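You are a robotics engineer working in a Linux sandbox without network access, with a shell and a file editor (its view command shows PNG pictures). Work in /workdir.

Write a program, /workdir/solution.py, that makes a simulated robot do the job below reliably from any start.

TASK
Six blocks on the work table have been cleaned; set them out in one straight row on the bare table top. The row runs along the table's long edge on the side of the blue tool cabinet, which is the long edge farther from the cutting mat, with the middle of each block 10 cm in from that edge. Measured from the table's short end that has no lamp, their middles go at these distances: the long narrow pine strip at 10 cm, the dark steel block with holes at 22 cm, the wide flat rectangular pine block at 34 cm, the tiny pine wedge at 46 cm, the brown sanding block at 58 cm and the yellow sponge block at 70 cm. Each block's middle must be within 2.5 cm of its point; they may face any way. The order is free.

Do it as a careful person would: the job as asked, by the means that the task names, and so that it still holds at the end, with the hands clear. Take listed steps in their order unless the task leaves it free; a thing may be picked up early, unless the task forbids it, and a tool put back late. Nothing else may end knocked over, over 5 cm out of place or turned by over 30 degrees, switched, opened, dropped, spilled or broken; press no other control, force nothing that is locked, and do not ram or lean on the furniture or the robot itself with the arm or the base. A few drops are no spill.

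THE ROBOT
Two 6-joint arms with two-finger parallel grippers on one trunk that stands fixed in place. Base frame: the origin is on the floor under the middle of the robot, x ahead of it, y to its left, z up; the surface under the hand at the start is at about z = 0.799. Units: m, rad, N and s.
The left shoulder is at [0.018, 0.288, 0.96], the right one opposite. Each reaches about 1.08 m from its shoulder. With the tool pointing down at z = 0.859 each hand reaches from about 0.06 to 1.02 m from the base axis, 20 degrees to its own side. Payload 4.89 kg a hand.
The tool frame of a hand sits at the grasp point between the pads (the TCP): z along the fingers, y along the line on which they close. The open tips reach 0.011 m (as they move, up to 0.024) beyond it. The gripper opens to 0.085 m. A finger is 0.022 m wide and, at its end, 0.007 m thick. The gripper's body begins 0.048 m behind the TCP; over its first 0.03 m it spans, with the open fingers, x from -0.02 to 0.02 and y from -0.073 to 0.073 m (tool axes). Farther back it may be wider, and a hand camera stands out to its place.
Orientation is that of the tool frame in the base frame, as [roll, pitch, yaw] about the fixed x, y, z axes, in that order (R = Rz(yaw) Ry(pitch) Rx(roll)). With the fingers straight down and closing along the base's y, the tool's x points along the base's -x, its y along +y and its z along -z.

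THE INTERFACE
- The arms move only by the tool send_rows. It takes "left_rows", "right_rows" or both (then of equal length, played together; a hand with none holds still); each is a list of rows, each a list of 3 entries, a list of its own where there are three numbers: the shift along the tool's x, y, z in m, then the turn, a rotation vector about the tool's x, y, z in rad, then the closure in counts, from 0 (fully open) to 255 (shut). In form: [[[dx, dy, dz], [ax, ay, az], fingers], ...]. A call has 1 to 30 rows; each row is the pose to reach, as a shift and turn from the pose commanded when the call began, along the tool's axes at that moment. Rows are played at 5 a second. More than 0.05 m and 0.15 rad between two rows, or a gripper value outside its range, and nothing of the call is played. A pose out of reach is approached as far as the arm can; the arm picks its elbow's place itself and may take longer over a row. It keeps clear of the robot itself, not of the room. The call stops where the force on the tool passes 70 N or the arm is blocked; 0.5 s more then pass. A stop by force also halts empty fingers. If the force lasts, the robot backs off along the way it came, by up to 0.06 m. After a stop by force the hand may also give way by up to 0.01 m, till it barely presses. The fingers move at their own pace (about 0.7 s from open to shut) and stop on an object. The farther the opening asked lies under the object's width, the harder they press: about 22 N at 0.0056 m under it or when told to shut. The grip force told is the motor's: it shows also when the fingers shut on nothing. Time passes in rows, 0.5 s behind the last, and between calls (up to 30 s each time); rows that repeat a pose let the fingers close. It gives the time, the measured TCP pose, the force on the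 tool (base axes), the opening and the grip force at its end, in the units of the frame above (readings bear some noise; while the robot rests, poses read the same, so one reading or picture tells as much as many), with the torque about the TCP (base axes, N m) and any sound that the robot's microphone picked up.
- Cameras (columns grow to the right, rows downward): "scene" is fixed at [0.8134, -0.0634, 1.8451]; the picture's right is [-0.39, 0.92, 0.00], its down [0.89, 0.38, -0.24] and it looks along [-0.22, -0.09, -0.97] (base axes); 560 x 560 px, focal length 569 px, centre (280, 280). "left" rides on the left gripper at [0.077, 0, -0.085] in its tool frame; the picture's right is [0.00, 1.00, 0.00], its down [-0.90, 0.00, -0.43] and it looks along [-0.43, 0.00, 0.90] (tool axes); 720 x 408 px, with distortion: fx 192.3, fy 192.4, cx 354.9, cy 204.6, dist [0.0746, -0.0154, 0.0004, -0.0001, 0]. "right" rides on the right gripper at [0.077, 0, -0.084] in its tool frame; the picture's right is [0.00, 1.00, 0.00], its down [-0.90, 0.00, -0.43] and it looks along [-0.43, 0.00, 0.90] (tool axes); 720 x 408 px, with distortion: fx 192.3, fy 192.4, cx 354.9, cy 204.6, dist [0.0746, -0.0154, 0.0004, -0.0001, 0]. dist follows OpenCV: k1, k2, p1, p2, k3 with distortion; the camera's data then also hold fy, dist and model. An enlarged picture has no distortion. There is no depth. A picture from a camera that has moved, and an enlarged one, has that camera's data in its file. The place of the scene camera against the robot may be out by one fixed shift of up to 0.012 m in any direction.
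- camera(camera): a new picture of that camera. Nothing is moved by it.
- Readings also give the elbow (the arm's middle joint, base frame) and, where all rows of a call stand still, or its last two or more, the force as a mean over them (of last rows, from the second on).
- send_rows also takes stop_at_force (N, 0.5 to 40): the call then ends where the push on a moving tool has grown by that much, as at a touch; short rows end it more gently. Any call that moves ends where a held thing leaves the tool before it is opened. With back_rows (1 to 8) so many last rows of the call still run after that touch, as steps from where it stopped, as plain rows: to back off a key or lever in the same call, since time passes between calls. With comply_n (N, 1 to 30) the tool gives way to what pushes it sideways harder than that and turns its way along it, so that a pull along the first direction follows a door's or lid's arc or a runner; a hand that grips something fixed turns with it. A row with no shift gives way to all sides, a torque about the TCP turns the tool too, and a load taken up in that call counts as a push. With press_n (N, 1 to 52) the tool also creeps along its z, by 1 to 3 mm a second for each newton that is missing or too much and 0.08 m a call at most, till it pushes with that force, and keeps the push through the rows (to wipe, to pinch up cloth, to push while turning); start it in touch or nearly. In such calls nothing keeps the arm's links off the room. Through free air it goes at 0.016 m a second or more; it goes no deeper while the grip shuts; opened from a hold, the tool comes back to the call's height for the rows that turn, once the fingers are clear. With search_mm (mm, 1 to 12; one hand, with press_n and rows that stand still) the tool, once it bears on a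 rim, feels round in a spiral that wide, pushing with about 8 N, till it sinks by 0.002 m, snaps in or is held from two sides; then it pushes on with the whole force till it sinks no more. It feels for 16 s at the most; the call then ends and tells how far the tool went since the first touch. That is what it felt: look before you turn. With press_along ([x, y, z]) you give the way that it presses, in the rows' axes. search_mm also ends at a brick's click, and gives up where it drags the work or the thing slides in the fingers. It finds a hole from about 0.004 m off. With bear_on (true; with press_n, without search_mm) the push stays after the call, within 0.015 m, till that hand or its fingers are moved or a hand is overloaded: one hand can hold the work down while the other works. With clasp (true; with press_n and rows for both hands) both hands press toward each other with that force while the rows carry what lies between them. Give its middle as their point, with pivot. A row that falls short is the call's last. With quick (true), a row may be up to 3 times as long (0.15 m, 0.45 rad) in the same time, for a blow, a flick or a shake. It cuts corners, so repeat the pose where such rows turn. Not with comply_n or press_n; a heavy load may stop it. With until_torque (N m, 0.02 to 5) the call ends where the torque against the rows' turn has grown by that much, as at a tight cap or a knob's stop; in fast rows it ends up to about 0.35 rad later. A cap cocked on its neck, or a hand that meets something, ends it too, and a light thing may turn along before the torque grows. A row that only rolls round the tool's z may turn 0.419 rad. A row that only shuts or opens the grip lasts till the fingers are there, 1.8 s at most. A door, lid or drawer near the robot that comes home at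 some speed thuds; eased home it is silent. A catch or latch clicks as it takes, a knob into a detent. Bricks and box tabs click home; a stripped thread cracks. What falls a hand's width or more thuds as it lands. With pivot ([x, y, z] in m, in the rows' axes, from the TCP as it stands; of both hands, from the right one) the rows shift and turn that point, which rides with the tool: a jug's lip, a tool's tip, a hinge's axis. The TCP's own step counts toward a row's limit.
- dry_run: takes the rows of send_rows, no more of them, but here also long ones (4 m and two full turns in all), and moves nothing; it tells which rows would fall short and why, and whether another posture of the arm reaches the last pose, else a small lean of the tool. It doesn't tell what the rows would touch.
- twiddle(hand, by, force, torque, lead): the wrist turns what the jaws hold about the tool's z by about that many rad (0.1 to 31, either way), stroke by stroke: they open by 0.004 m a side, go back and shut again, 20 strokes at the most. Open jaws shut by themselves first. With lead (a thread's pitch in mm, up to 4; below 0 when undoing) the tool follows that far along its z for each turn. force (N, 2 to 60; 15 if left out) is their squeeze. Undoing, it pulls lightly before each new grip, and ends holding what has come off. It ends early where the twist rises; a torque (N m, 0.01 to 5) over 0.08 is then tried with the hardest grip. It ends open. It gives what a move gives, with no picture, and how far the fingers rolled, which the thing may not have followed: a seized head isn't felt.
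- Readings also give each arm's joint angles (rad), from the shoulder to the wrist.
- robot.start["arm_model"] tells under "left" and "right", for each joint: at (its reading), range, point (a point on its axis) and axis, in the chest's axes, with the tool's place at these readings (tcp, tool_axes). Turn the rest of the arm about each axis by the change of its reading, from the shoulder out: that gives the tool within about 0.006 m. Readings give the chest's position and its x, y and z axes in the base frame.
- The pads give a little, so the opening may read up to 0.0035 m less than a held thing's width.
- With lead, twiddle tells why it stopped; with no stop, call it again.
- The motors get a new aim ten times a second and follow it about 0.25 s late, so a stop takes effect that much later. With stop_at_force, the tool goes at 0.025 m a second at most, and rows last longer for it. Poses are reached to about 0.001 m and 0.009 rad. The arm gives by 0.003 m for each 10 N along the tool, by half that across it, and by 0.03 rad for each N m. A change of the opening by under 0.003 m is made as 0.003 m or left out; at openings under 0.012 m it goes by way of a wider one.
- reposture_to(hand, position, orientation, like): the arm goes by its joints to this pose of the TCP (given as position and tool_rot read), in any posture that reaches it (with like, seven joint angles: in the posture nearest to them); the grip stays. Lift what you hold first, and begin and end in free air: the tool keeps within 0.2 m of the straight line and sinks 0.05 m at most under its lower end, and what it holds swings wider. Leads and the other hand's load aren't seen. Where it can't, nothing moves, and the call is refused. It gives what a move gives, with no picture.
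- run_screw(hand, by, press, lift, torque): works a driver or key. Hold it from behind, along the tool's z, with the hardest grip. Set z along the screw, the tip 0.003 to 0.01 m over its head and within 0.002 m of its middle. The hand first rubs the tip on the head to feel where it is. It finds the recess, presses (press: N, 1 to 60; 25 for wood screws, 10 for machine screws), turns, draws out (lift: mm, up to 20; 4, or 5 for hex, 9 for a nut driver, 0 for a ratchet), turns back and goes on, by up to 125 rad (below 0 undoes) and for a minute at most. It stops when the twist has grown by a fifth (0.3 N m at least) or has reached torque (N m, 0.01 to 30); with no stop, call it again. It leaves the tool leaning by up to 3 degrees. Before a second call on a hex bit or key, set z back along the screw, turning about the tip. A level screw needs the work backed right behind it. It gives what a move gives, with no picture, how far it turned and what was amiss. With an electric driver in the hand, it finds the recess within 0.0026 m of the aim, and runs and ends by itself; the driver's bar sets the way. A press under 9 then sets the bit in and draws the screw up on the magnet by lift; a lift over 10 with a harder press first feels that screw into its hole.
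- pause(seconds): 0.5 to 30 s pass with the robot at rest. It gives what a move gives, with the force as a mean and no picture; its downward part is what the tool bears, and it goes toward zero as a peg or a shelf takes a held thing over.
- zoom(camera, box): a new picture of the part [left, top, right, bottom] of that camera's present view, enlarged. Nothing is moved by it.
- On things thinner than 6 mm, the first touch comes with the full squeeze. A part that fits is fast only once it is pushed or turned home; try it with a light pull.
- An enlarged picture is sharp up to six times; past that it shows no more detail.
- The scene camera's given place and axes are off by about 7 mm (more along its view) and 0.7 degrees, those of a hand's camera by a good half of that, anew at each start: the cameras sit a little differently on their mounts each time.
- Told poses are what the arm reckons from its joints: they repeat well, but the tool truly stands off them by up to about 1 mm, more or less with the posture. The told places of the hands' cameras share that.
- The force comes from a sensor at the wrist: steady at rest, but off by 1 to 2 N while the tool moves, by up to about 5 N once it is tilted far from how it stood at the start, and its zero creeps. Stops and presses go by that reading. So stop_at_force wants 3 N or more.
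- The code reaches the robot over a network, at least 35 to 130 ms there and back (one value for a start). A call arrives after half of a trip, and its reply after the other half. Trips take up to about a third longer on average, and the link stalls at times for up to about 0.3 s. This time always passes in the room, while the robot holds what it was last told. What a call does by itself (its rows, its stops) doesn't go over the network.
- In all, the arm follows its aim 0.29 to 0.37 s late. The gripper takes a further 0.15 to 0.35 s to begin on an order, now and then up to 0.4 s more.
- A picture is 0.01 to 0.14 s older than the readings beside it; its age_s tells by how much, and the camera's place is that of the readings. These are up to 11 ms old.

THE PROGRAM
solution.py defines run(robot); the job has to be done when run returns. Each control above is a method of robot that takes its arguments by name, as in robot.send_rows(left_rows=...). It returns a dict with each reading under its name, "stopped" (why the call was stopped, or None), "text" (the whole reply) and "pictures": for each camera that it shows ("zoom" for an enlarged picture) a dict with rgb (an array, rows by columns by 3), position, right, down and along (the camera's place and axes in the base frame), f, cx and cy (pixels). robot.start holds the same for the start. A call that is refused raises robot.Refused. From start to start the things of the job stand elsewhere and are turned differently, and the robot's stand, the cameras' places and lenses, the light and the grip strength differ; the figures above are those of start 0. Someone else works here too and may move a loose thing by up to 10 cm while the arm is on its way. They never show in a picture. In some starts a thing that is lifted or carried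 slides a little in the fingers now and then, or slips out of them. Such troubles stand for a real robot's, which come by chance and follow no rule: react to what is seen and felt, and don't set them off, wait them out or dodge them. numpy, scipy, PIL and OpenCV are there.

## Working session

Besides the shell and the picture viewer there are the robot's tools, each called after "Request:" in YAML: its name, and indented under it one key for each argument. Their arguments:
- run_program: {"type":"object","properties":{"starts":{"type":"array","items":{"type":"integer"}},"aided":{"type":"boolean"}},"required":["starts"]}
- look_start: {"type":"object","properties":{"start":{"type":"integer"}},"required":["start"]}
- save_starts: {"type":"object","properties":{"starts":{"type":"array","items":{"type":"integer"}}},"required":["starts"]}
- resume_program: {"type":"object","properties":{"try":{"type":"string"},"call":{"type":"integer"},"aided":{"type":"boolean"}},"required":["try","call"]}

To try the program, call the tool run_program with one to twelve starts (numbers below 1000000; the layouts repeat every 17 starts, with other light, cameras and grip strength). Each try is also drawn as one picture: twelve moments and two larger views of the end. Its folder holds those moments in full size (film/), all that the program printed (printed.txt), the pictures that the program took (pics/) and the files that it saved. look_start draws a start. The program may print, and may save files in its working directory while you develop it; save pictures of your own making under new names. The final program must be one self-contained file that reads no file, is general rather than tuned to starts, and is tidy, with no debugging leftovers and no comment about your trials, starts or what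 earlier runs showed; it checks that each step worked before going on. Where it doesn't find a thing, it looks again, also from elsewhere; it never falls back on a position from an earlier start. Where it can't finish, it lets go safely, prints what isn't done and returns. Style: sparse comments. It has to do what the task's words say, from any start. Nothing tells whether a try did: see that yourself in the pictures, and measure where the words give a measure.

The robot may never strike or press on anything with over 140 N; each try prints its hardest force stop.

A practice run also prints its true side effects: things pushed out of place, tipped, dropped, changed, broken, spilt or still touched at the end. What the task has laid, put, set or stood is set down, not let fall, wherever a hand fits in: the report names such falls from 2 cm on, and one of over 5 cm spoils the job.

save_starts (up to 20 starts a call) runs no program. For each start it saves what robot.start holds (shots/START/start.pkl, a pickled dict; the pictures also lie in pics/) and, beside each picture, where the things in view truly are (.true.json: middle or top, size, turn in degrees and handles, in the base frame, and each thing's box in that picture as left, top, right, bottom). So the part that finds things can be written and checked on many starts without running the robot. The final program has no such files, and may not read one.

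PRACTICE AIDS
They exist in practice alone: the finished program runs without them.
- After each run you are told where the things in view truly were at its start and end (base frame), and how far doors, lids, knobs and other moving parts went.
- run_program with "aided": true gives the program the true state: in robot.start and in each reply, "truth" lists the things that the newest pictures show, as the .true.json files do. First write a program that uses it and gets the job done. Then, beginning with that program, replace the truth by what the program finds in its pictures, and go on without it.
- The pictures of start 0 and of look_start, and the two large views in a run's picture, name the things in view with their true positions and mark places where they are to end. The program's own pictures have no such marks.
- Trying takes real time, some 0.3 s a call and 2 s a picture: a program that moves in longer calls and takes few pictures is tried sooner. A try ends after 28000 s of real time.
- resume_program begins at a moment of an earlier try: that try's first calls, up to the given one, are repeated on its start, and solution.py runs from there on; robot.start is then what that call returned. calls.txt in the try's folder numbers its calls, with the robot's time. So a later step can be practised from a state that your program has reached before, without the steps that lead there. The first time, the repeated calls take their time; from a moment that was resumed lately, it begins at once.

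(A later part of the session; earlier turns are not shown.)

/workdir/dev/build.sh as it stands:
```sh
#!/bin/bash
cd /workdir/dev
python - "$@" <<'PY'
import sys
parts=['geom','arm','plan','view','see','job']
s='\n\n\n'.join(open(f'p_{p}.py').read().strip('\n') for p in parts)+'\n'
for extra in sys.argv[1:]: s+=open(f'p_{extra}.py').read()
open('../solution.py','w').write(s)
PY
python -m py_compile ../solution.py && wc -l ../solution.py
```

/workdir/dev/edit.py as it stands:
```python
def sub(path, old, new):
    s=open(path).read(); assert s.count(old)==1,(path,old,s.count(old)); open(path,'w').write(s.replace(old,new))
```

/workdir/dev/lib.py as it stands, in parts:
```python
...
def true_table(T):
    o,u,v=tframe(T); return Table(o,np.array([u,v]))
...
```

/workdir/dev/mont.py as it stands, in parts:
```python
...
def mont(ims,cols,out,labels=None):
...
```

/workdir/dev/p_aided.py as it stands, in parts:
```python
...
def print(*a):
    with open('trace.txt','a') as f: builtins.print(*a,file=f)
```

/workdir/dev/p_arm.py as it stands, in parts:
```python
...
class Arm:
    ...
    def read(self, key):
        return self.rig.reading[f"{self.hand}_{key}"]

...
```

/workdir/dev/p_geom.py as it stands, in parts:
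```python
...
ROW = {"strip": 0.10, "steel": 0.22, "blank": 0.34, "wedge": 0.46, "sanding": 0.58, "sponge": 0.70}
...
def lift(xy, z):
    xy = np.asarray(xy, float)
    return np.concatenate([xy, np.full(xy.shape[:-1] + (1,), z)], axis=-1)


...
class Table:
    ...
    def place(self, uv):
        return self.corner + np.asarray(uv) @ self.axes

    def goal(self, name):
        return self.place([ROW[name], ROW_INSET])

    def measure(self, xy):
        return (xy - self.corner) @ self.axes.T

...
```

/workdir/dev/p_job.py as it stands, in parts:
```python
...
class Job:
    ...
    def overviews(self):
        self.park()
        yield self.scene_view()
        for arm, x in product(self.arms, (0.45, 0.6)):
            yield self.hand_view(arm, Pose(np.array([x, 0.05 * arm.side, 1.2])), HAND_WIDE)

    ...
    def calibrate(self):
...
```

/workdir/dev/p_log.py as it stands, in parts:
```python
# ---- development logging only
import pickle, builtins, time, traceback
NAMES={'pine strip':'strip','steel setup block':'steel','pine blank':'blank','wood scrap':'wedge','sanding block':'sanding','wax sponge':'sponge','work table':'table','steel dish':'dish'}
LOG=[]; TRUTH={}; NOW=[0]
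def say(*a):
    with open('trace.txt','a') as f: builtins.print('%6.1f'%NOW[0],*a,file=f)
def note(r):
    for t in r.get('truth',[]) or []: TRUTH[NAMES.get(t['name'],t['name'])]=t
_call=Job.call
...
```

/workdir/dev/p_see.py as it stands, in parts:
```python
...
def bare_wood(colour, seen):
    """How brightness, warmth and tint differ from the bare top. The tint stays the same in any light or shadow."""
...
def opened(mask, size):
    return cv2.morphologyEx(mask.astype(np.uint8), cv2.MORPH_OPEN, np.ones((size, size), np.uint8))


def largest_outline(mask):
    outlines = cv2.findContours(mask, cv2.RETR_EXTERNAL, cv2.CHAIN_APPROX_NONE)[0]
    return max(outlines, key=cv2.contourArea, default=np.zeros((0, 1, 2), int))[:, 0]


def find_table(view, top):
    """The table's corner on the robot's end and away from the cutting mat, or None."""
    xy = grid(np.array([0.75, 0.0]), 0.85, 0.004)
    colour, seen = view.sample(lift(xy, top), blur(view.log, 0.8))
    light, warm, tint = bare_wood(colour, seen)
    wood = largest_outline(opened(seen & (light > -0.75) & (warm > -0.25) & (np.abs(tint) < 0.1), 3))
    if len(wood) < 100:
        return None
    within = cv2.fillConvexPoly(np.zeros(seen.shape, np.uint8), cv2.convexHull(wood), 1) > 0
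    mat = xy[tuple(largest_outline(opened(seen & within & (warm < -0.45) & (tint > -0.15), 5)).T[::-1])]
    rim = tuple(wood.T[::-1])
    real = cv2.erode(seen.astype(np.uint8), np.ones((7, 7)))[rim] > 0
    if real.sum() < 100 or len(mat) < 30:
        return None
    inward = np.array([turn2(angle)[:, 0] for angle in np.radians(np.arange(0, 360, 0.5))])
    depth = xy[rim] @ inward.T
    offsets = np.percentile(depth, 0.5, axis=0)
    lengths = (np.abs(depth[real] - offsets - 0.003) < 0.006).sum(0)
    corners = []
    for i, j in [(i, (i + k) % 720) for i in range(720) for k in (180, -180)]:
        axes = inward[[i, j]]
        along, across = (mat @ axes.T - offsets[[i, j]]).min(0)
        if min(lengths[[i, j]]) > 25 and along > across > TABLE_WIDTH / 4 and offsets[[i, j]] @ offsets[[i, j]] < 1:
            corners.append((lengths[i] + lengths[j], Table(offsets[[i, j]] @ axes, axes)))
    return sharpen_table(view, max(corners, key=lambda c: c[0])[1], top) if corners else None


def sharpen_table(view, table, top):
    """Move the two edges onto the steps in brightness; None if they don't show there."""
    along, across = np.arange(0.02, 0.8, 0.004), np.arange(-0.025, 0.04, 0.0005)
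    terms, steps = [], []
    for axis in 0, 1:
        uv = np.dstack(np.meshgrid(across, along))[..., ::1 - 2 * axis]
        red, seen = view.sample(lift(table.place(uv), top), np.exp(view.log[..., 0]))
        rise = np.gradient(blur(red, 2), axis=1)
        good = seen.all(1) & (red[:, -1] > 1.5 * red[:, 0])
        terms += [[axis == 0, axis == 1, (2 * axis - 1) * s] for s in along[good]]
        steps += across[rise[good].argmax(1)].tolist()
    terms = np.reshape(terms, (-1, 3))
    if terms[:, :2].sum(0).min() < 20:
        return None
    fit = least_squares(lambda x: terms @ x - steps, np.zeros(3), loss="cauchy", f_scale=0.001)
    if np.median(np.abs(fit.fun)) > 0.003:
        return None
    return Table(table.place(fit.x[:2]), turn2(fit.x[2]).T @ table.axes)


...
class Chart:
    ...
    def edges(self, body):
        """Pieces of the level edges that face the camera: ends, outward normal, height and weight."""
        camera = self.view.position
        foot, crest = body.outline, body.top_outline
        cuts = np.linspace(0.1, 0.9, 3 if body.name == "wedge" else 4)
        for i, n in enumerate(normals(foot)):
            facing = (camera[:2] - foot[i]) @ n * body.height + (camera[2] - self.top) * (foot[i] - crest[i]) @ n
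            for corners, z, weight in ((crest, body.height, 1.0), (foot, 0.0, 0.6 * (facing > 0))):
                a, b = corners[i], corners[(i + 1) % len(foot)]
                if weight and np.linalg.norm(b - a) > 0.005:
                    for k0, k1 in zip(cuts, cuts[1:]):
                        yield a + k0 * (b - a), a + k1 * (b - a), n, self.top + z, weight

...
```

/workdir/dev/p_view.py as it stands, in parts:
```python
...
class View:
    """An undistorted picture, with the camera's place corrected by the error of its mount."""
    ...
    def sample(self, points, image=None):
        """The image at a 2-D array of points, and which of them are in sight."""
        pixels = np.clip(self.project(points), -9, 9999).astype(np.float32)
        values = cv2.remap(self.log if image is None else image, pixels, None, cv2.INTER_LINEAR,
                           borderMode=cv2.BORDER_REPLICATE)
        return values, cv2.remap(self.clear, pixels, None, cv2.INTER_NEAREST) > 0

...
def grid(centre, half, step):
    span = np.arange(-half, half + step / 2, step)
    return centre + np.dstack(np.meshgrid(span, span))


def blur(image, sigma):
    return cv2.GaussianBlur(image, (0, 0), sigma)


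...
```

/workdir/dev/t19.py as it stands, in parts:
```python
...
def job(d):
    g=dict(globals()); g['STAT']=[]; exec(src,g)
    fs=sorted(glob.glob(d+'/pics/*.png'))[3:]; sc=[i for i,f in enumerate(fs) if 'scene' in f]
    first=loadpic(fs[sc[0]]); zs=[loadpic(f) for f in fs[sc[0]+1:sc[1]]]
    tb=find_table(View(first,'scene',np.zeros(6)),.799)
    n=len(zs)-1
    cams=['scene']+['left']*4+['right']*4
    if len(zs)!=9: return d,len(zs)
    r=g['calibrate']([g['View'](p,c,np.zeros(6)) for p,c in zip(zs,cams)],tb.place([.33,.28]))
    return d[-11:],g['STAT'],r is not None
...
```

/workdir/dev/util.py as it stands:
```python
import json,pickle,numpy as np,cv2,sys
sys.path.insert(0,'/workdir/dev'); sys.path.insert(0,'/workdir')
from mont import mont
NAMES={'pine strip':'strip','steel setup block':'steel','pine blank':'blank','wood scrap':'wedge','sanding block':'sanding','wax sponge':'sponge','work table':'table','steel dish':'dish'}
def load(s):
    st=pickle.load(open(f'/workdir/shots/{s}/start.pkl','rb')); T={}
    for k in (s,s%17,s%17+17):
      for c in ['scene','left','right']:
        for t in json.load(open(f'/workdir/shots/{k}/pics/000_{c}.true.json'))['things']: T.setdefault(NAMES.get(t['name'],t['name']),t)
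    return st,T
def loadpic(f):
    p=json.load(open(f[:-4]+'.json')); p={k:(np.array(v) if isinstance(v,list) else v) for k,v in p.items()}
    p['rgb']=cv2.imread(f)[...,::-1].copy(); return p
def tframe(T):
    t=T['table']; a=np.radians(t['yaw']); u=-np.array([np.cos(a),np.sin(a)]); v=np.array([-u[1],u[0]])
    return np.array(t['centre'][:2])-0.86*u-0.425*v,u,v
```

View /workdir/dev/a.png

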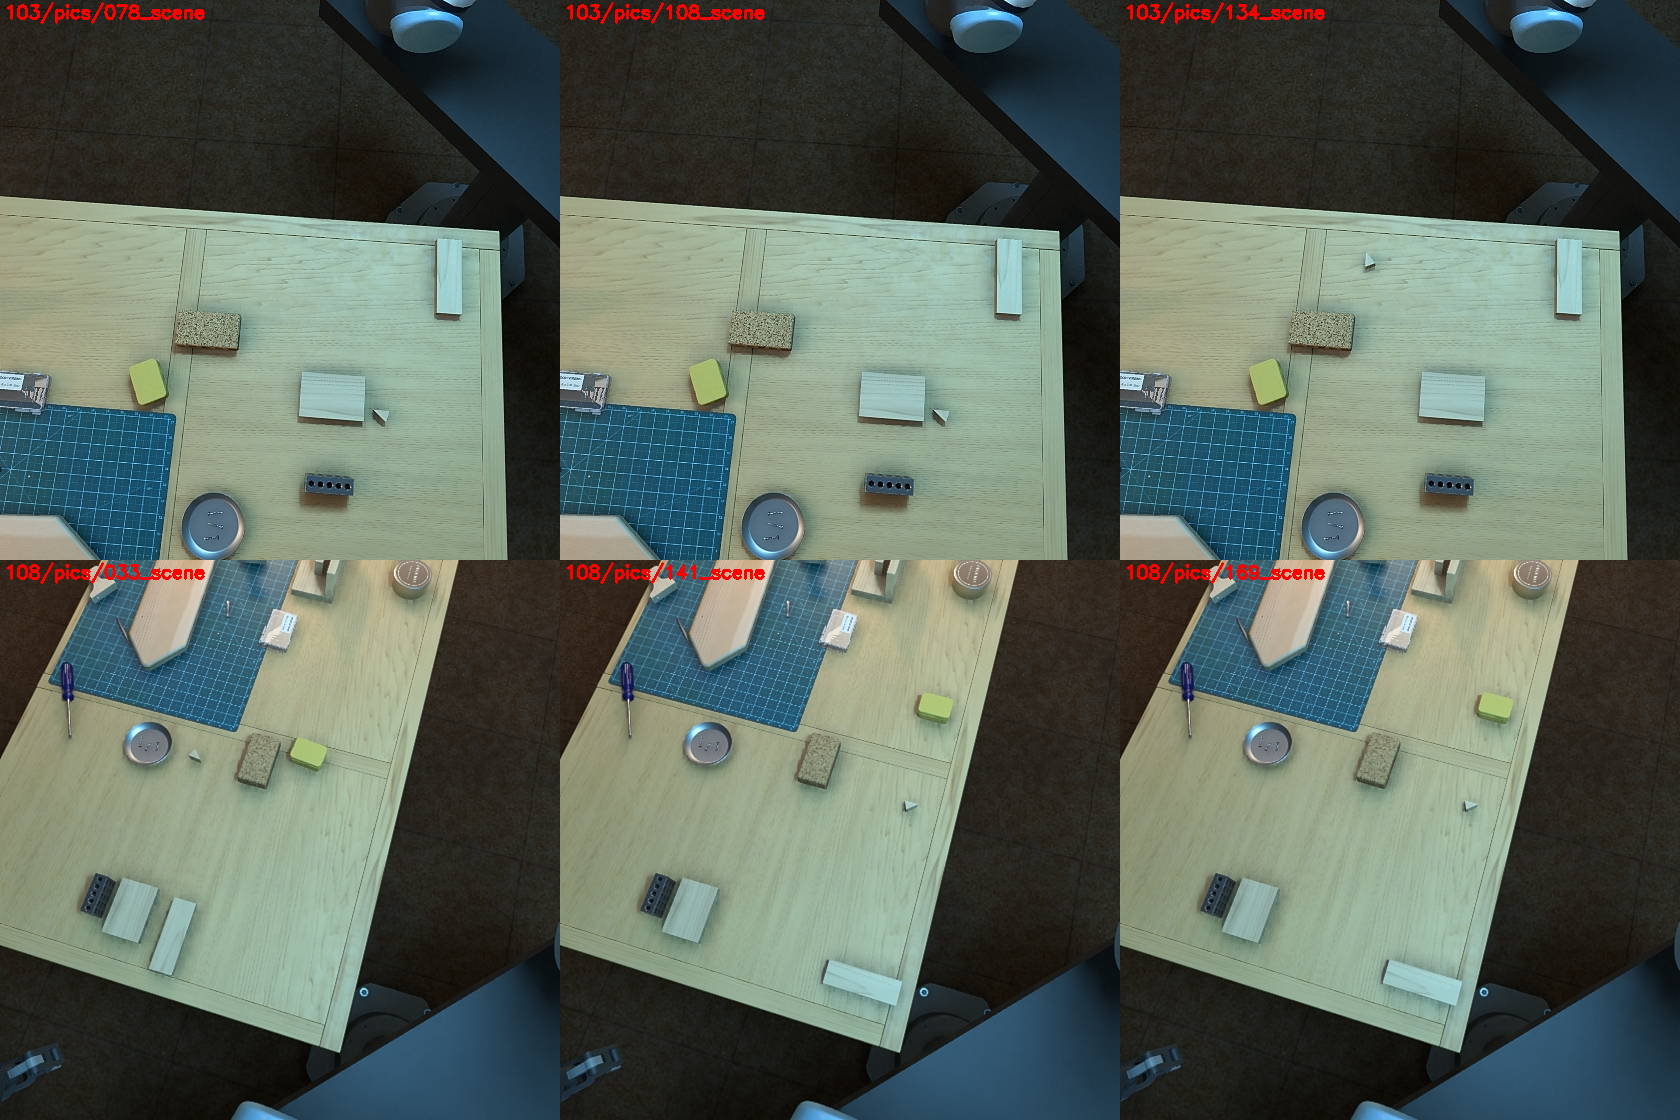

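```bash
cd /workdir; cat > dev/t20.py <<'E'
import sys,json; sys.path.insert(0,'dev')
from lib import *
d='runs/018_start108'
fs=sorted(glob.glob(d+'/pics/*.png'))[3:]; sc=[i for i,f in enumerate(fs) if 'scene' in f]
first=loadpic(fs[sc[0]]); zs=[loadpic(f) for f in fs[sc[0]+1:sc[1]]]
print(fs[:sc[1]+1],[np.round(z['position'],2).tolist() for z in zs])
tb=find_table(View(first,'scene',np.zeros(6)),.799); print(tb)
if tb is None: tb=find_table(View(zs[0],'left',np.zeros(6)),.799); zs=zs[1:]; print(tb)
M,top=calibrate([View(p,c,np.zeros(6)) for p,c in zip(zs,['scene']+['left']*4+['right']*4)],tb.place([.33,.28]))
pickle.dump((M,top),open('/tmp/m108.pkl','wb'))
src=open('dev/p_see.py').read()
src=src.replace("    if len(wood) < 100:","    print('wood',len(wood)); cv2.imwrite('dev/a.png',np.hstack([np.uint8(np.clip(np.exp(colour)-8,0,255))[...,::-1]*seen[...,None],np.uint8(np.dstack([light > -0.75,warm > -0.25,np.abs(tint) < 0.1]))*255*seen[...,None]]))\n    if len(wood) < 100:").replace("    if real.sum() <","    print('real',real.sum(),len(mat))\n    if real.sum() <").replace("    return sharpen_table(view, max","    print(len(corners),corners and max(corners,key=lambda c:c[0]))\n    return sharpen_table(view, max").replace("    if terms[:, :2].sum","    print('terms',terms[:,:2].sum(0))\n    if terms[:, :2].sum").replace("    if np.median(np.abs(fit.fun","    print(fit.x,np.median(np.abs(fit.fun)))\n    if np.median(np.abs(fit.fun")
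exec(src)
print(find_table(View(loadpic(fs[sc[1]]),'scene',M['scene']),top)); print(true_table(load(108%17)[1]))
E
OMP_NUM_THREADS=1 python dev/t20.py
```

```text
['runs/018_start108/pics/004_scene.png', 'runs/018_start108/pics/006_zoom.png', 'runs/018_start108/pics/009_zoom.png', 'runs/018_start108/pics/011_zoom.png', 'runs/018_start108/pics/014_zoom.png', 'runs/018_start108/pics/016_zoom.png', 'runs/018_start108/pics/019_zoom.png', 'runs/018_start108/pics/023_zoom.png', 'runs/018_start108/pics/025_zoom.png', 'runs/018_start108/pics/028_zoom.png', 'runs/018_start108/pics/030_zoom.png', 'runs/018_start108/pics/033_scene.png'] [[0.37, 0.05, 1.29], [0.33, 0.17, 1.76], [0.51, 0.1, 1.08], [0.57, 0.01, 1.05], [0.52, 0.13, 1.01], [0.61, 0.18, 1.06], [0.51, 0.1, 1.08], [0.57, 0.01, 1.05], [0.52, 0.13, 1.01], [0.61, 0.18, 1.06]]
None
Table(corner=array([0.19468369, 0.13255549]), axes=array([[ 0.70611993, -0.70809226],
       [ 0.70809226,  0.70611993]]))
wood 952
real 763 0
None
Table(corner=array([0.19136779, 0.13459145]), axes=array([[ 0.70710678, -0.70710678],
       [ 0.70710678,  0.70710678]]))
```

View /workdir/dev/a.png

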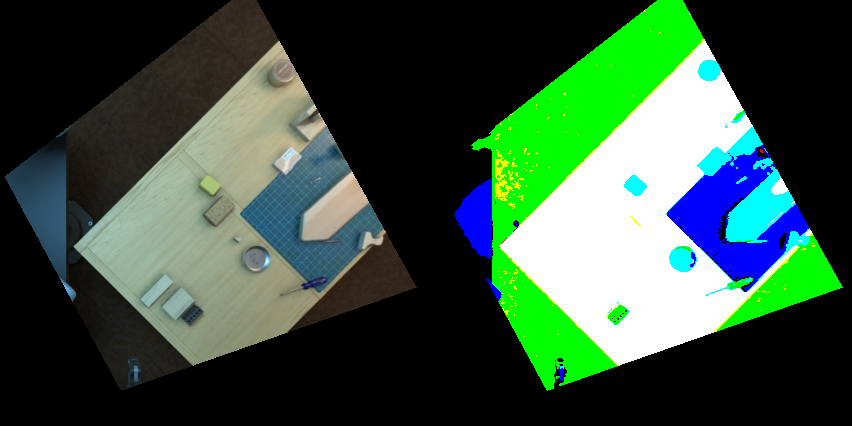

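```bash
cd /workdir; cat > dev/t21.py <<'E'
import sys,json,re; sys.path.insert(0,'dev')
from lib import *
from multiprocessing import Pool
cv2.setNumThreads(1)
def items():
    out=[(f'shots/{s}/pics/000_scene.png',s) for s in range(80)]
    for d in sorted(glob.glob('runs/01[0478]_*')):
        s=int(d.split('start')[1]); out.append((sorted(glob.glob(d+'/pics/*scene.png'))[1],s))
    out+=[('runs/018_start108/pics/006_zoom.png',108),('runs/018_start108/pics/035_zoom.png',108)]
    return out
def job(a):
    f,s=a; tb=true_table(load(s%17)[1]); view=View(loadpic(f),'scene',np.zeros(6))
    xy = grid(np.array([0.75, 0.0]), 0.85, 0.004)
    colour, seen = view.sample(lift(xy, .799), blur(view.log, 0.8))
    light, warm, tint = bare_wood(colour, seen); uv=tb.measure(xy)
    m=seen&(uv[...,0]>.61)&(uv[...,0]<.72)&(uv[...,1]>.43)&(uv[...,1]<.52)
    t=find_table(view,.799); e=1000*max(np.linalg.norm(t.goal(n)-tb.goal(n)) for n in ROW) if t else -1
    return (f,m.sum(),*([np.median(x[m]) for x in (light,warm,tint)] if m.any() else [np.nan]*3),e)
if __name__=='__main__':
    R=Pool(2).map(job,items(),1); A=np.array([r[1:] for r in R],float); np.set_printoptions(precision=2,suppress=True)
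    print(np.nanpercentile(A,[0,2,10,50,90,98,100],axis=0))
    for r in R:
        if r[-1]<0 or r[-1]>35 or r[4]<-.1 or r[1]<100 or 'zoom' in r[0]: print(r[0],np.array(r[1:]))
E
OMP_NUM_THREADS=1 python dev/t21.py
```

```text
[[ 25.    -0.97  -1.24  -0.22  -1.  ]
 [ 73.26  -0.92  -1.17  -0.13   2.8 ]
 [314.    -0.87  -1.08  -0.01   5.05]
 [605.    -0.8   -0.96   0.14  12.43]
 [624.    -0.7   -0.76   0.31  25.9 ]
 [644.    -0.62  -0.46   0.37  32.7 ]
 [644.    -0.45  -0.27   0.41 866.89]]
shots/14/pics/000_scene.png [25.   -0.81 -1.    0.16 21.14]
shots/18/pics/000_scene.png [492.    -0.79  -0.96   0.11  41.26]
shots/19/pics/000_scene.png [644.    -0.7   -0.27  -0.22 866.89]
shots/36/pics/000_scene.png [644.    -0.69  -0.33  -0.13  18.1 ]
shots/48/pics/000_scene.png [36.   -0.89 -1.05  0.22  5.11]
shots/49/pics/000_scene.png [461.    -0.71  -0.72   0.03  -1.  ]
runs/014_start48/pics/004_scene.png [36.   -0.97 -1.03  0.34  4.91]
runs/018_start108/pics/004_scene.png [604.    -0.62  -0.59  -0.21  -1.  ]
runs/018_start108/pics/006_zoom.png [604.    -0.45  -0.46  -0.13   4.  ]
runs/018_start108/pics/035_zoom.png [604.    -0.48  -0.46  -0.11   3.82]
```

```bash
cd /workdir; cat > dev/t22.py <<'E'
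import sys; sys.path.insert(0,'dev')
from lib import *
ims=[]
for f in ['shots/19/pics/000_scene.png','shots/49/pics/000_scene.png','runs/014_start48/pics/004_scene.png','runs/018_start108/pics/006_zoom.png']:
    view=View(loadpic(f),'scene',np.zeros(6)); xy = grid(np.array([0.75, 0.0]), 0.85, 0.004)
    colour, seen = view.sample(lift(xy, .799), blur(view.log, 0.8)); light, warm, tint = bare_wood(colour, seen)
    ims.append([np.uint8(np.clip(np.exp(colour)-8,0,255))[...,::-1]*seen[...,None],cv2.applyColorMap(np.uint8(np.clip(-warm*255,0,255)*seen),cv2.COLORMAP_JET)])
mont([i[0] for i in ims]+[i[1] for i in ims],4,'dev/a.png')
E
python dev/t22.py
```

```text
(no output)
```

View /workdir/dev/a.png

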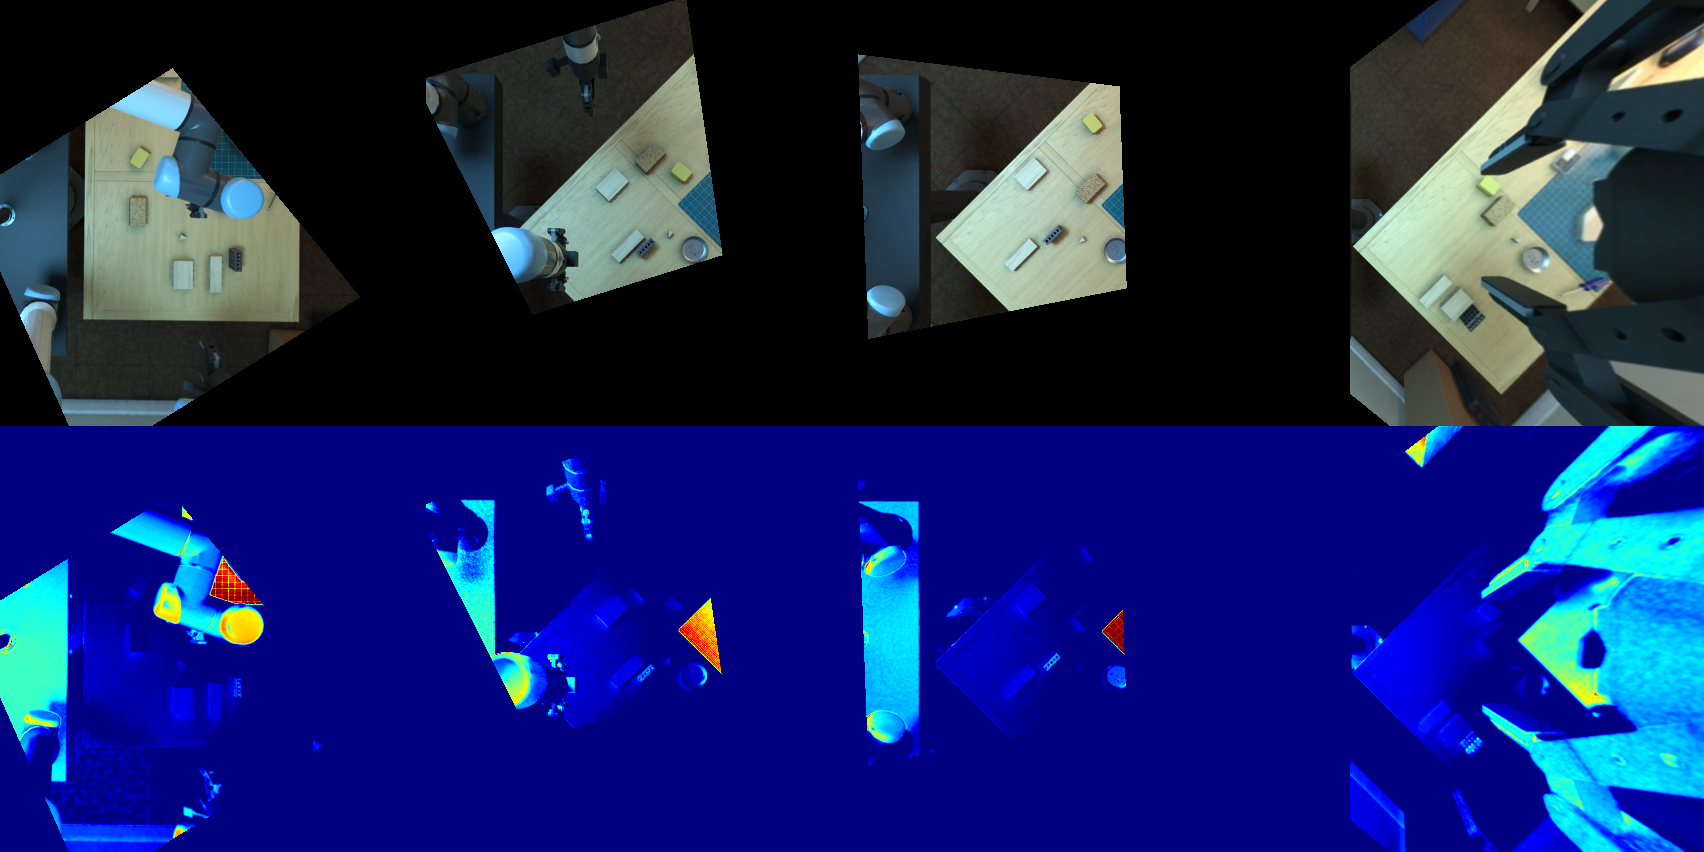

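```bash
cd /workdir; python - <<'E'
import sys; sys.path.insert(0,'dev')
from edit import sub
sub('dev/p_see.py','''    mat = xy[tuple(largest_outline(opened(seen & within & (warm < -0.45) & (tint > -0.15), 5)).T[::-1])]
    rim = tuple(wood.T[::-1])
    real = cv2.erode(seen.astype(np.uint8), np.ones((7, 7)))[rim] > 0
    if real.sum() < 100 or len(mat) < 30:
        return None
''','''    blue = largest_outline(opened(seen & within & (blur(warm, 1) < -0.42) & (light > -1.4), 5))
    rim = tuple(wood.T[::-1])
    real = cv2.erode(seen.astype(np.uint8), np.ones((7, 7)))[rim] > 0
    if real.sum() < 100 or len(blue) < 3 or cv2.contourArea(blue) * step ** 2 < 0.015:
        return None
    mat = xy[tuple(blue.T[::-1])]
''')
sub('dev/p_see.py','''    xy = grid(np.array([0.75, 0.0]), 0.85, 0.004)
''','''    step = 0.004
    xy = grid(np.array([0.75, 0.0]), 0.85, step)
''')
open('dev/p_over.py','w').write('''

import pickle
def run(robot):
    job=Job(robot)
    pickle.dump([v and (v.picture,v.camera,v.clear) for v in job.overviews()],open('over.pkl','wb'))
''')
E
dev/build.sh over
```

```text
996 ../solution.py
```

Request:
run_program:
  starts: [53,54,55,56,57,58,59,60,61,62,63,64]
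  aided: true

```text
start 53: the program ran to its end; ended at 21 s after 12 calls; force stops 0; side effects: none; picture: runs/019_start53/film.png
truly, at the start (base frame, m): pine strip middle [0.744, 0.219, 0.808], turned 90.0 degrees; work table middle [0.655, -0.45, 0.4], turned 90.0 degrees; steel setup block middle [0.814, 0.158, 0.824], turned 90.0 degrees; pine blank middle [0.617, 0.223, 0.808], turned 90.0 degrees; wood scrap middle [0.614, 0.074, 0.808], turned 164.0 degrees; sanding block middle [0.438, -0.02, 0.814], turned 90.0 degrees; wax sponge middle [0.442, -0.229, 0.813]; screw case catch middle [0.624, -0.39, 0.817], turned to -0.0 degrees (shut 0.0, open 80.0); wood screw middle [0.595, -0.39, 0.807], turned 83.0 degrees; wood screw middle [0.594, -0.403, 0.807], turned 90.0 degrees; screw case lid middle [0.591, -0.426, 0.82], turned to -0.0 degrees (shut 0.0, open 115.0); wood screw middle [0.595, -0.417, 0.807], turned 97.0 degrees; clear screw case middle [0.592, -0.427, 0.809], turned 90.0 degrees; countersink bit middle [0.728, -0.458, 0.805], turned -68.0 degrees; wood screw middle [0.761, -0.069, 0.805], turned -177.0 degrees; wood screw middle [0.78, -0.067, 0.805], turned -15.0 degrees
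truly, at the end (base frame, m): pine strip middle [0.744, 0.219, 0.808], turned 90.0 degrees; work table middle [0.655, -0.45, 0.4], turned 90.0 degrees; steel setup block middle [0.814, 0.158, 0.824], turned 90.0 degrees; pine blank middle [0.617, 0.223, 0.808], turned 90.0 degrees; wood scrap middle [0.614, 0.074, 0.808], turned 164.0 degrees; sanding block middle [0.438, -0.02, 0.814], turned 90.0 degrees; wax sponge middle [0.442, -0.229, 0.813]; wood screw middle [0.761, -0.069, 0.805], turned -177.0 degrees; wood screw middle [0.78, -0.067, 0.805], turned -15.0 degrees; steel dish middle [0.78, -0.07, 0.807], turned 90.0 degrees
truly, parts that move: screw case catch turns from 0 (shut) to 80 (open) degrees: -0 at the start, -0 to -0 on the way, -0 at the end; screw case lid turns from 0 (shut) to 115 (open) degrees: -0 at the start, -0 to -0 on the way, -0 at the end

start 54: the program ran to its end; ended at 22 s after 12 calls; force stops 0; side effects: none; picture: runs/019_start54/film.png
truly, at the start (base frame, m): pine strip middle [0.536, 0.205, 0.808], turned 135.0 degrees; work table middle [1.135, -0.279, 0.4], turned 135.0 degrees; steel setup block middle [0.754, 0.187, 0.824], turned 135.0 degrees; pine blank middle [0.588, -0.097, 0.808], turned 135.0 degrees; wood scrap middle [0.831, 0.173, 0.808], turned 108.0 degrees; sanding block middle [0.787, -0.093, 0.814], turned 135.0 degrees; wax sponge middle [0.834, -0.347, 0.813]
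truly, at the end (base frame, m): pine strip middle [0.536, 0.205, 0.808], turned 135.0 degrees; work table middle [1.135, -0.279, 0.4], turned 135.0 degrees; steel setup block middle [0.754, 0.187, 0.824], turned 135.0 degrees; pine blank middle [0.588, -0.097, 0.808], turned 135.0 degrees; wood scrap middle [0.831, 0.173, 0.808], turned 108.0 degrees; sanding block middle [0.787, -0.093, 0.814], turned 135.0 degrees; wax sponge middle [0.834, -0.347, 0.813]

start 55: the program ran to its end; ended at 21 s after 12 calls; force stops 0; side effects: none; picture: runs/019_start55/film.png
truly, at the start (base frame, m): pine strip middle [0.604, 0.189, 0.808], turned 135.0 degrees; work table middle [1.135, -0.208, 0.4], turned 135.0 degrees; steel setup block middle [0.758, 0.078, 0.824], turned 135.0 degrees; pine blank middle [0.685, 0.054, 0.808], turned 135.0 degrees; wood scrap middle [0.903, 0.08, 0.808], turned 62.0 degrees; sanding block middle [0.865, -0.074, 0.814], turned 135.0 degrees; wax sponge middle [0.812, -0.156, 0.813]
truly, at the end (base frame, m): pine strip middle [0.604, 0.189, 0.808], turned 135.0 degrees; work table middle [1.135, -0.208, 0.4], turned 135.0 degrees; steel setup block middle [0.758, 0.078, 0.824], turned 135.0 degrees; pine blank middle [0.685, 0.054, 0.808], turned 135.0 degrees; wood scrap middle [0.903, 0.08, 0.808], turned 62.0 degrees; sanding block middle [0.865, -0.074, 0.814], turned 135.0 degrees; wax sponge middle [0.812, -0.156, 0.813]

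start 56: the program ran to its end; ended at 22 s after 12 calls; force stops 0; side effects: none; picture: runs/019_start56/film.png
truly, at the start (base frame, m): pine strip middle [0.686, 0.238, 0.808], turned 135.0 degrees; work table middle [1.135, -0.138, 0.4], turned 135.0 degrees; steel setup block middle [0.888, 0.147, 0.824], turned 135.0 degrees; pine blank middle [0.592, 0.189, 0.808], turned 135.0 degrees; wood scrap middle [0.77, 0.038, 0.808], turned 151.0 degrees; sanding block middle [0.884, -0.003, 0.814], turned 135.0 degrees; wax sponge middle [0.897, -0.182, 0.813]; wood screw middle [0.94, 0.207, 0.805], turned -132.0 degrees; steel dish middle [0.955, 0.219, 0.807], turned 135.0 degrees
truly, at the end (base frame, m): pine strip middle [0.686, 0.238, 0.808], turned 135.0 degrees; work table middle [1.135, -0.138, 0.4], turned 135.0 degrees; steel setup block middle [0.888, 0.147, 0.824], turned 135.0 degrees; pine blank middle [0.592, 0.189, 0.808], turned 135.0 degrees; wood scrap middle [0.77, 0.038, 0.808], turned 151.0 degrees; sanding block middle [0.884, -0.003, 0.814], turned 135.0 degrees; wax sponge middle [0.897, -0.182, 0.813]

start 57: the program ran to its end; ended at 22 s after 12 calls; force stops 0; side effects: none; picture: runs/019_start57/film.png
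truly, at the start (base frame, m): pine strip middle [0.522, 0.308, 0.808], turned 135.0 degrees; work table middle [1.1, -0.173, 0.4], turned 135.0 degrees; steel setup block middle [0.658, 0.402, 0.824], turned 135.0 degrees; pine blank middle [0.606, 0.36, 0.808], turned 135.0 degrees; wood scrap middle [0.843, 0.111, 0.808], turned -5.0 degrees; sanding block middle [0.767, -0.006, 0.814], turned 135.0 degrees; wax sponge middle [0.73, -0.105, 0.813]; steel dish middle [0.919, 0.184, 0.807], turned 135.0 degrees
truly, at the end (base frame, m): pine strip middle [0.522, 0.308, 0.808], turned 135.0 degrees; work table middle [1.1, -0.173, 0.4], turned 135.0 degrees; steel setup block middle [0.658, 0.402, 0.824], turned 135.0 degrees; pine blank middle [0.606, 0.36, 0.808], turned 135.0 degrees; wood scrap middle [0.843, 0.111, 0.808], turned -5.0 degrees; sanding block middle [0.767, -0.006, 0.814], turned 135.0 degrees; wax sponge middle [0.73, -0.105, 0.813]

start 58: the program ran to its end; ended at 22 s after 12 calls; force stops 0; side effects: none; picture: runs/019_start58/film.png
truly, at the start (base frame, m): pine strip middle [0.692, 0.148, 0.808], turned 135.0 degrees; work table middle [1.206, -0.208, 0.4], turned 135.0 degrees; steel setup block middle [0.867, 0.211, 0.824], turned 135.0 degrees; pine blank middle [0.82, -0.161, 0.808], turned 135.0 degrees; wood scrap middle [0.807, -0.004, 0.808], turned 53.0 degrees; sanding block middle [0.945, -0.139, 0.814], turned 135.0 degrees; wax sponge middle [0.983, -0.291, 0.813]
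truly, at the end (base frame, m): pine strip middle [0.692, 0.148, 0.808], turned 135.0 degrees; work table middle [1.206, -0.208, 0.4], turned 135.0 degrees; steel setup block middle [0.867, 0.211, 0.824], turned 135.0 degrees; pine blank middle [0.82, -0.161, 0.808], turned 135.0 degrees; wood scrap middle [0.807, -0.004, 0.808], turned 53.0 degrees; sanding block middle [0.945, -0.139, 0.814], turned 135.0 degrees; wax sponge middle [0.983, -0.291, 0.813]

start 59: the program ran to its end; ended at 22 s after 12 calls; force stops 0; side effects: none; picture: runs/019_start59/film.png
truly, at the start (base frame, m): pine strip middle [0.533, 0.243, 0.808], turned 135.0 degrees; work table middle [1.135, -0.208, 0.4], turned 135.0 degrees; steel setup block middle [0.687, 0.363, 0.824], turned 135.0 degrees; pine blank middle [0.784, 0.141, 0.808], turned 135.0 degrees; wood scrap middle [0.79, 0.279, 0.808], turned -91.0 degrees; sanding block middle [0.68, -0.05, 0.814], turned 135.0 degrees; wax sponge middle [0.883, -0.086, 0.813]
truly, at the end (base frame, m): pine strip middle [0.533, 0.243, 0.808], turned 135.0 degrees; work table middle [1.135, -0.208, 0.4], turned 135.0 degrees; steel setup block middle [0.687, 0.363, 0.824], turned 135.0 degrees; pine blank middle [0.784, 0.141, 0.808], turned 135.0 degrees; wood scrap middle [0.79, 0.279, 0.808], turned -91.0 degrees; sanding block middle [0.68, -0.05, 0.814], turned 135.0 degrees; wax sponge middle [0.883, -0.086, 0.813]

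start 60: the program ran to its end; ended at 23 s after 12 calls; force stops 0; side effects: none; picture: runs/019_start60/film.png
truly, at the start (base frame, m): pine strip middle [0.637, 0.233, 0.808], turned 135.0 degrees; work table middle [1.206, -0.208, 0.4], turned 135.0 degrees; steel setup block middle [0.783, 0.148, 0.824], turned 135.0 degrees; pine blank middle [0.641, -0.14, 0.808], turned 135.0 degrees; wood scrap middle [0.891, 0.059, 0.808], turned 169.0 degrees; sanding block middle [0.951, -0.125, 0.814], turned 135.0 degrees; wax sponge middle [0.908, -0.267, 0.813]
truly, at the end (base frame, m): pine strip middle [0.637, 0.233, 0.808], turned 135.0 degrees; work table middle [1.206, -0.208, 0.4], turned 135.0 degrees; steel setup block middle [0.783, 0.148, 0.824], turned 135.0 degrees; pine blank middle [0.641, -0.14, 0.808], turned 135.0 degrees; wood scrap middle [0.891, 0.059, 0.808], turned 169.0 degrees; sanding block middle [0.951, -0.125, 0.814], turned 135.0 degrees; wax sponge middle [0.908, -0.267, 0.813]

start 61: the program ran to its end; ended at 22 s after 12 calls; force stops 0; side effects: none; picture: runs/019_start61/film.png
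truly, at the start (base frame, m): pine strip middle [0.6, 0.259, 0.808], turned 135.0 degrees; work table middle [1.135, -0.208, 0.4], turned 135.0 degrees; steel setup block middle [0.759, 0.142, 0.824], turned 135.0 degrees; pine blank middle [0.6, -0.009, 0.808], turned 135.0 degrees; wood scrap middle [0.868, 0.218, 0.808], turned -156.0 degrees; sanding block middle [0.742, -0.074, 0.814], turned 135.0 degrees; wax sponge middle [0.917, -0.153, 0.813]
truly, at the end (base frame, m): pine strip middle [0.6, 0.259, 0.808], turned 135.0 degrees; work table middle [1.135, -0.208, 0.4], turned 135.0 degrees; steel setup block middle [0.759, 0.142, 0.824], turned 135.0 degrees; pine blank middle [0.6, -0.009, 0.808], turned 135.0 degrees; wood scrap middle [0.868, 0.218, 0.808], turned -156.0 degrees; sanding block middle [0.742, -0.074, 0.814], turned 135.0 degrees; wax sponge middle [0.917, -0.153, 0.813]

start 62: the program ran to its end; ended at 20 s after 12 calls; force stops 0; side effects: none; picture: runs/019_start62/film.png
truly, at the start (base frame, m): pine strip middle [0.67, 0.18, 0.808], turned 135.0 degrees; work table middle [1.17, -0.244, 0.4], turned 135.0 degrees; steel setup block middle [0.779, 0.112, 0.824], turned 135.0 degrees; pine blank middle [0.666, -0.185, 0.808], turned 135.0 degrees; wood scrap middle [0.923, 0.176, 0.808], turned 21.0 degrees; sanding block middle [0.839, -0.183, 0.814], turned 135.0 degrees; wax sponge middle [0.972, -0.31, 0.813]
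truly, at the end (base frame, m): pine strip middle [0.67, 0.18, 0.808], turned 135.0 degrees; work table middle [1.17, -0.244, 0.4], turned 135.0 degrees; steel setup block middle [0.779, 0.112, 0.824], turned 135.0 degrees; pine blank middle [0.666, -0.185, 0.808], turned 135.0 degrees; wood scrap middle [0.923, 0.176, 0.808], turned 21.0 degrees; sanding block middle [0.839, -0.183, 0.814], turned 135.0 degrees; wax sponge middle [0.972, -0.31, 0.813]

start 63: the program ran to its end; ended at 22 s after 12 calls; force stops 0; side effects: none; picture: runs/019_start63/film.png
truly, at the start (base frame, m): pine strip middle [0.649, 0.236, 0.808], turned 135.0 degrees; work table middle [1.17, -0.244, 0.4], turned 135.0 degrees; steel setup block middle [0.798, 0.208, 0.824], turned 135.0 degrees; pine blank middle [0.688, 0.059, 0.808], turned 135.0 degrees; wood scrap middle [0.796, 0.117, 0.808], turned 16.0 degrees; sanding block middle [0.878, -0.069, 0.814], turned 135.0 degrees; wax sponge middle [0.95, -0.156, 0.813]
truly, at the end (base frame, m): pine strip middle [0.649, 0.236, 0.808], turned 135.0 degrees; work table middle [1.17, -0.244, 0.4], turned 135.0 degrees; steel setup block middle [0.798, 0.208, 0.824], turned 135.0 degrees; pine blank middle [0.688, 0.059, 0.808], turned 135.0 degrees; wood scrap middle [0.796, 0.117, 0.808], turned 16.0 degrees; sanding block middle [0.878, -0.069, 0.814], turned 135.0 degrees; wax sponge middle [0.95, -0.156, 0.813]

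start 64: the program ran to its end; ended at 22 s after 12 calls; force stops 0; side effects: none; picture: runs/019_start64/film.png
truly, at the start (base frame, m): pine strip middle [0.586, 0.17, 0.808], turned 135.0 degrees; work table middle [1.135, -0.208, 0.4], turned 135.0 degrees; steel setup block middle [0.768, 0.083, 0.824], turned 135.0 degrees; pine blank middle [0.602, -0.086, 0.808], turned 135.0 degrees; wood scrap middle [0.661, 0.097, 0.808], turned 117.0 degrees; sanding block middle [0.846, -0.054, 0.814], turned 135.0 degrees; wax sponge middle [0.943, -0.252, 0.813]; screw case lid middle [1.073, -0.237, 0.82], turned to -0.0 degrees (shut 0.0, open 115.0); wood screw middle [1.068, -0.228, 0.807], turned 142.0 degrees; clear screw case middle [1.074, -0.237, 0.809], turned 135.0 degrees; screw case catch middle [1.07, -0.188, 0.817], turned to -0.0 degrees (shut 0.0, open 80.0)
truly, at the end (base frame, m): pine strip middle [0.586, 0.17, 0.808], turned 135.0 degrees; work table middle [1.135, -0.208, 0.4], turned 135.0 degrees; steel setup block middle [0.768, 0.083, 0.824], turned 135.0 degrees; pine blank middle [0.602, -0.086, 0.808], turned 135.0 degrees; wood scrap middle [0.661, 0.097, 0.808], turned 117.0 degrees; sanding block middle [0.846, -0.054, 0.814], turned 135.0 degrees; wax sponge middle [0.943, -0.252, 0.813]
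truly, parts that move: screw case lid turns from 0 (shut) to 115 (open) degrees: -0 at the start, -0 to -0 on the way, -0 at the end; screw case catch turns from 0 (shut) to 80 (open) degrees: -0 at the start, -0 to -0 on the way, -0 at the end
```

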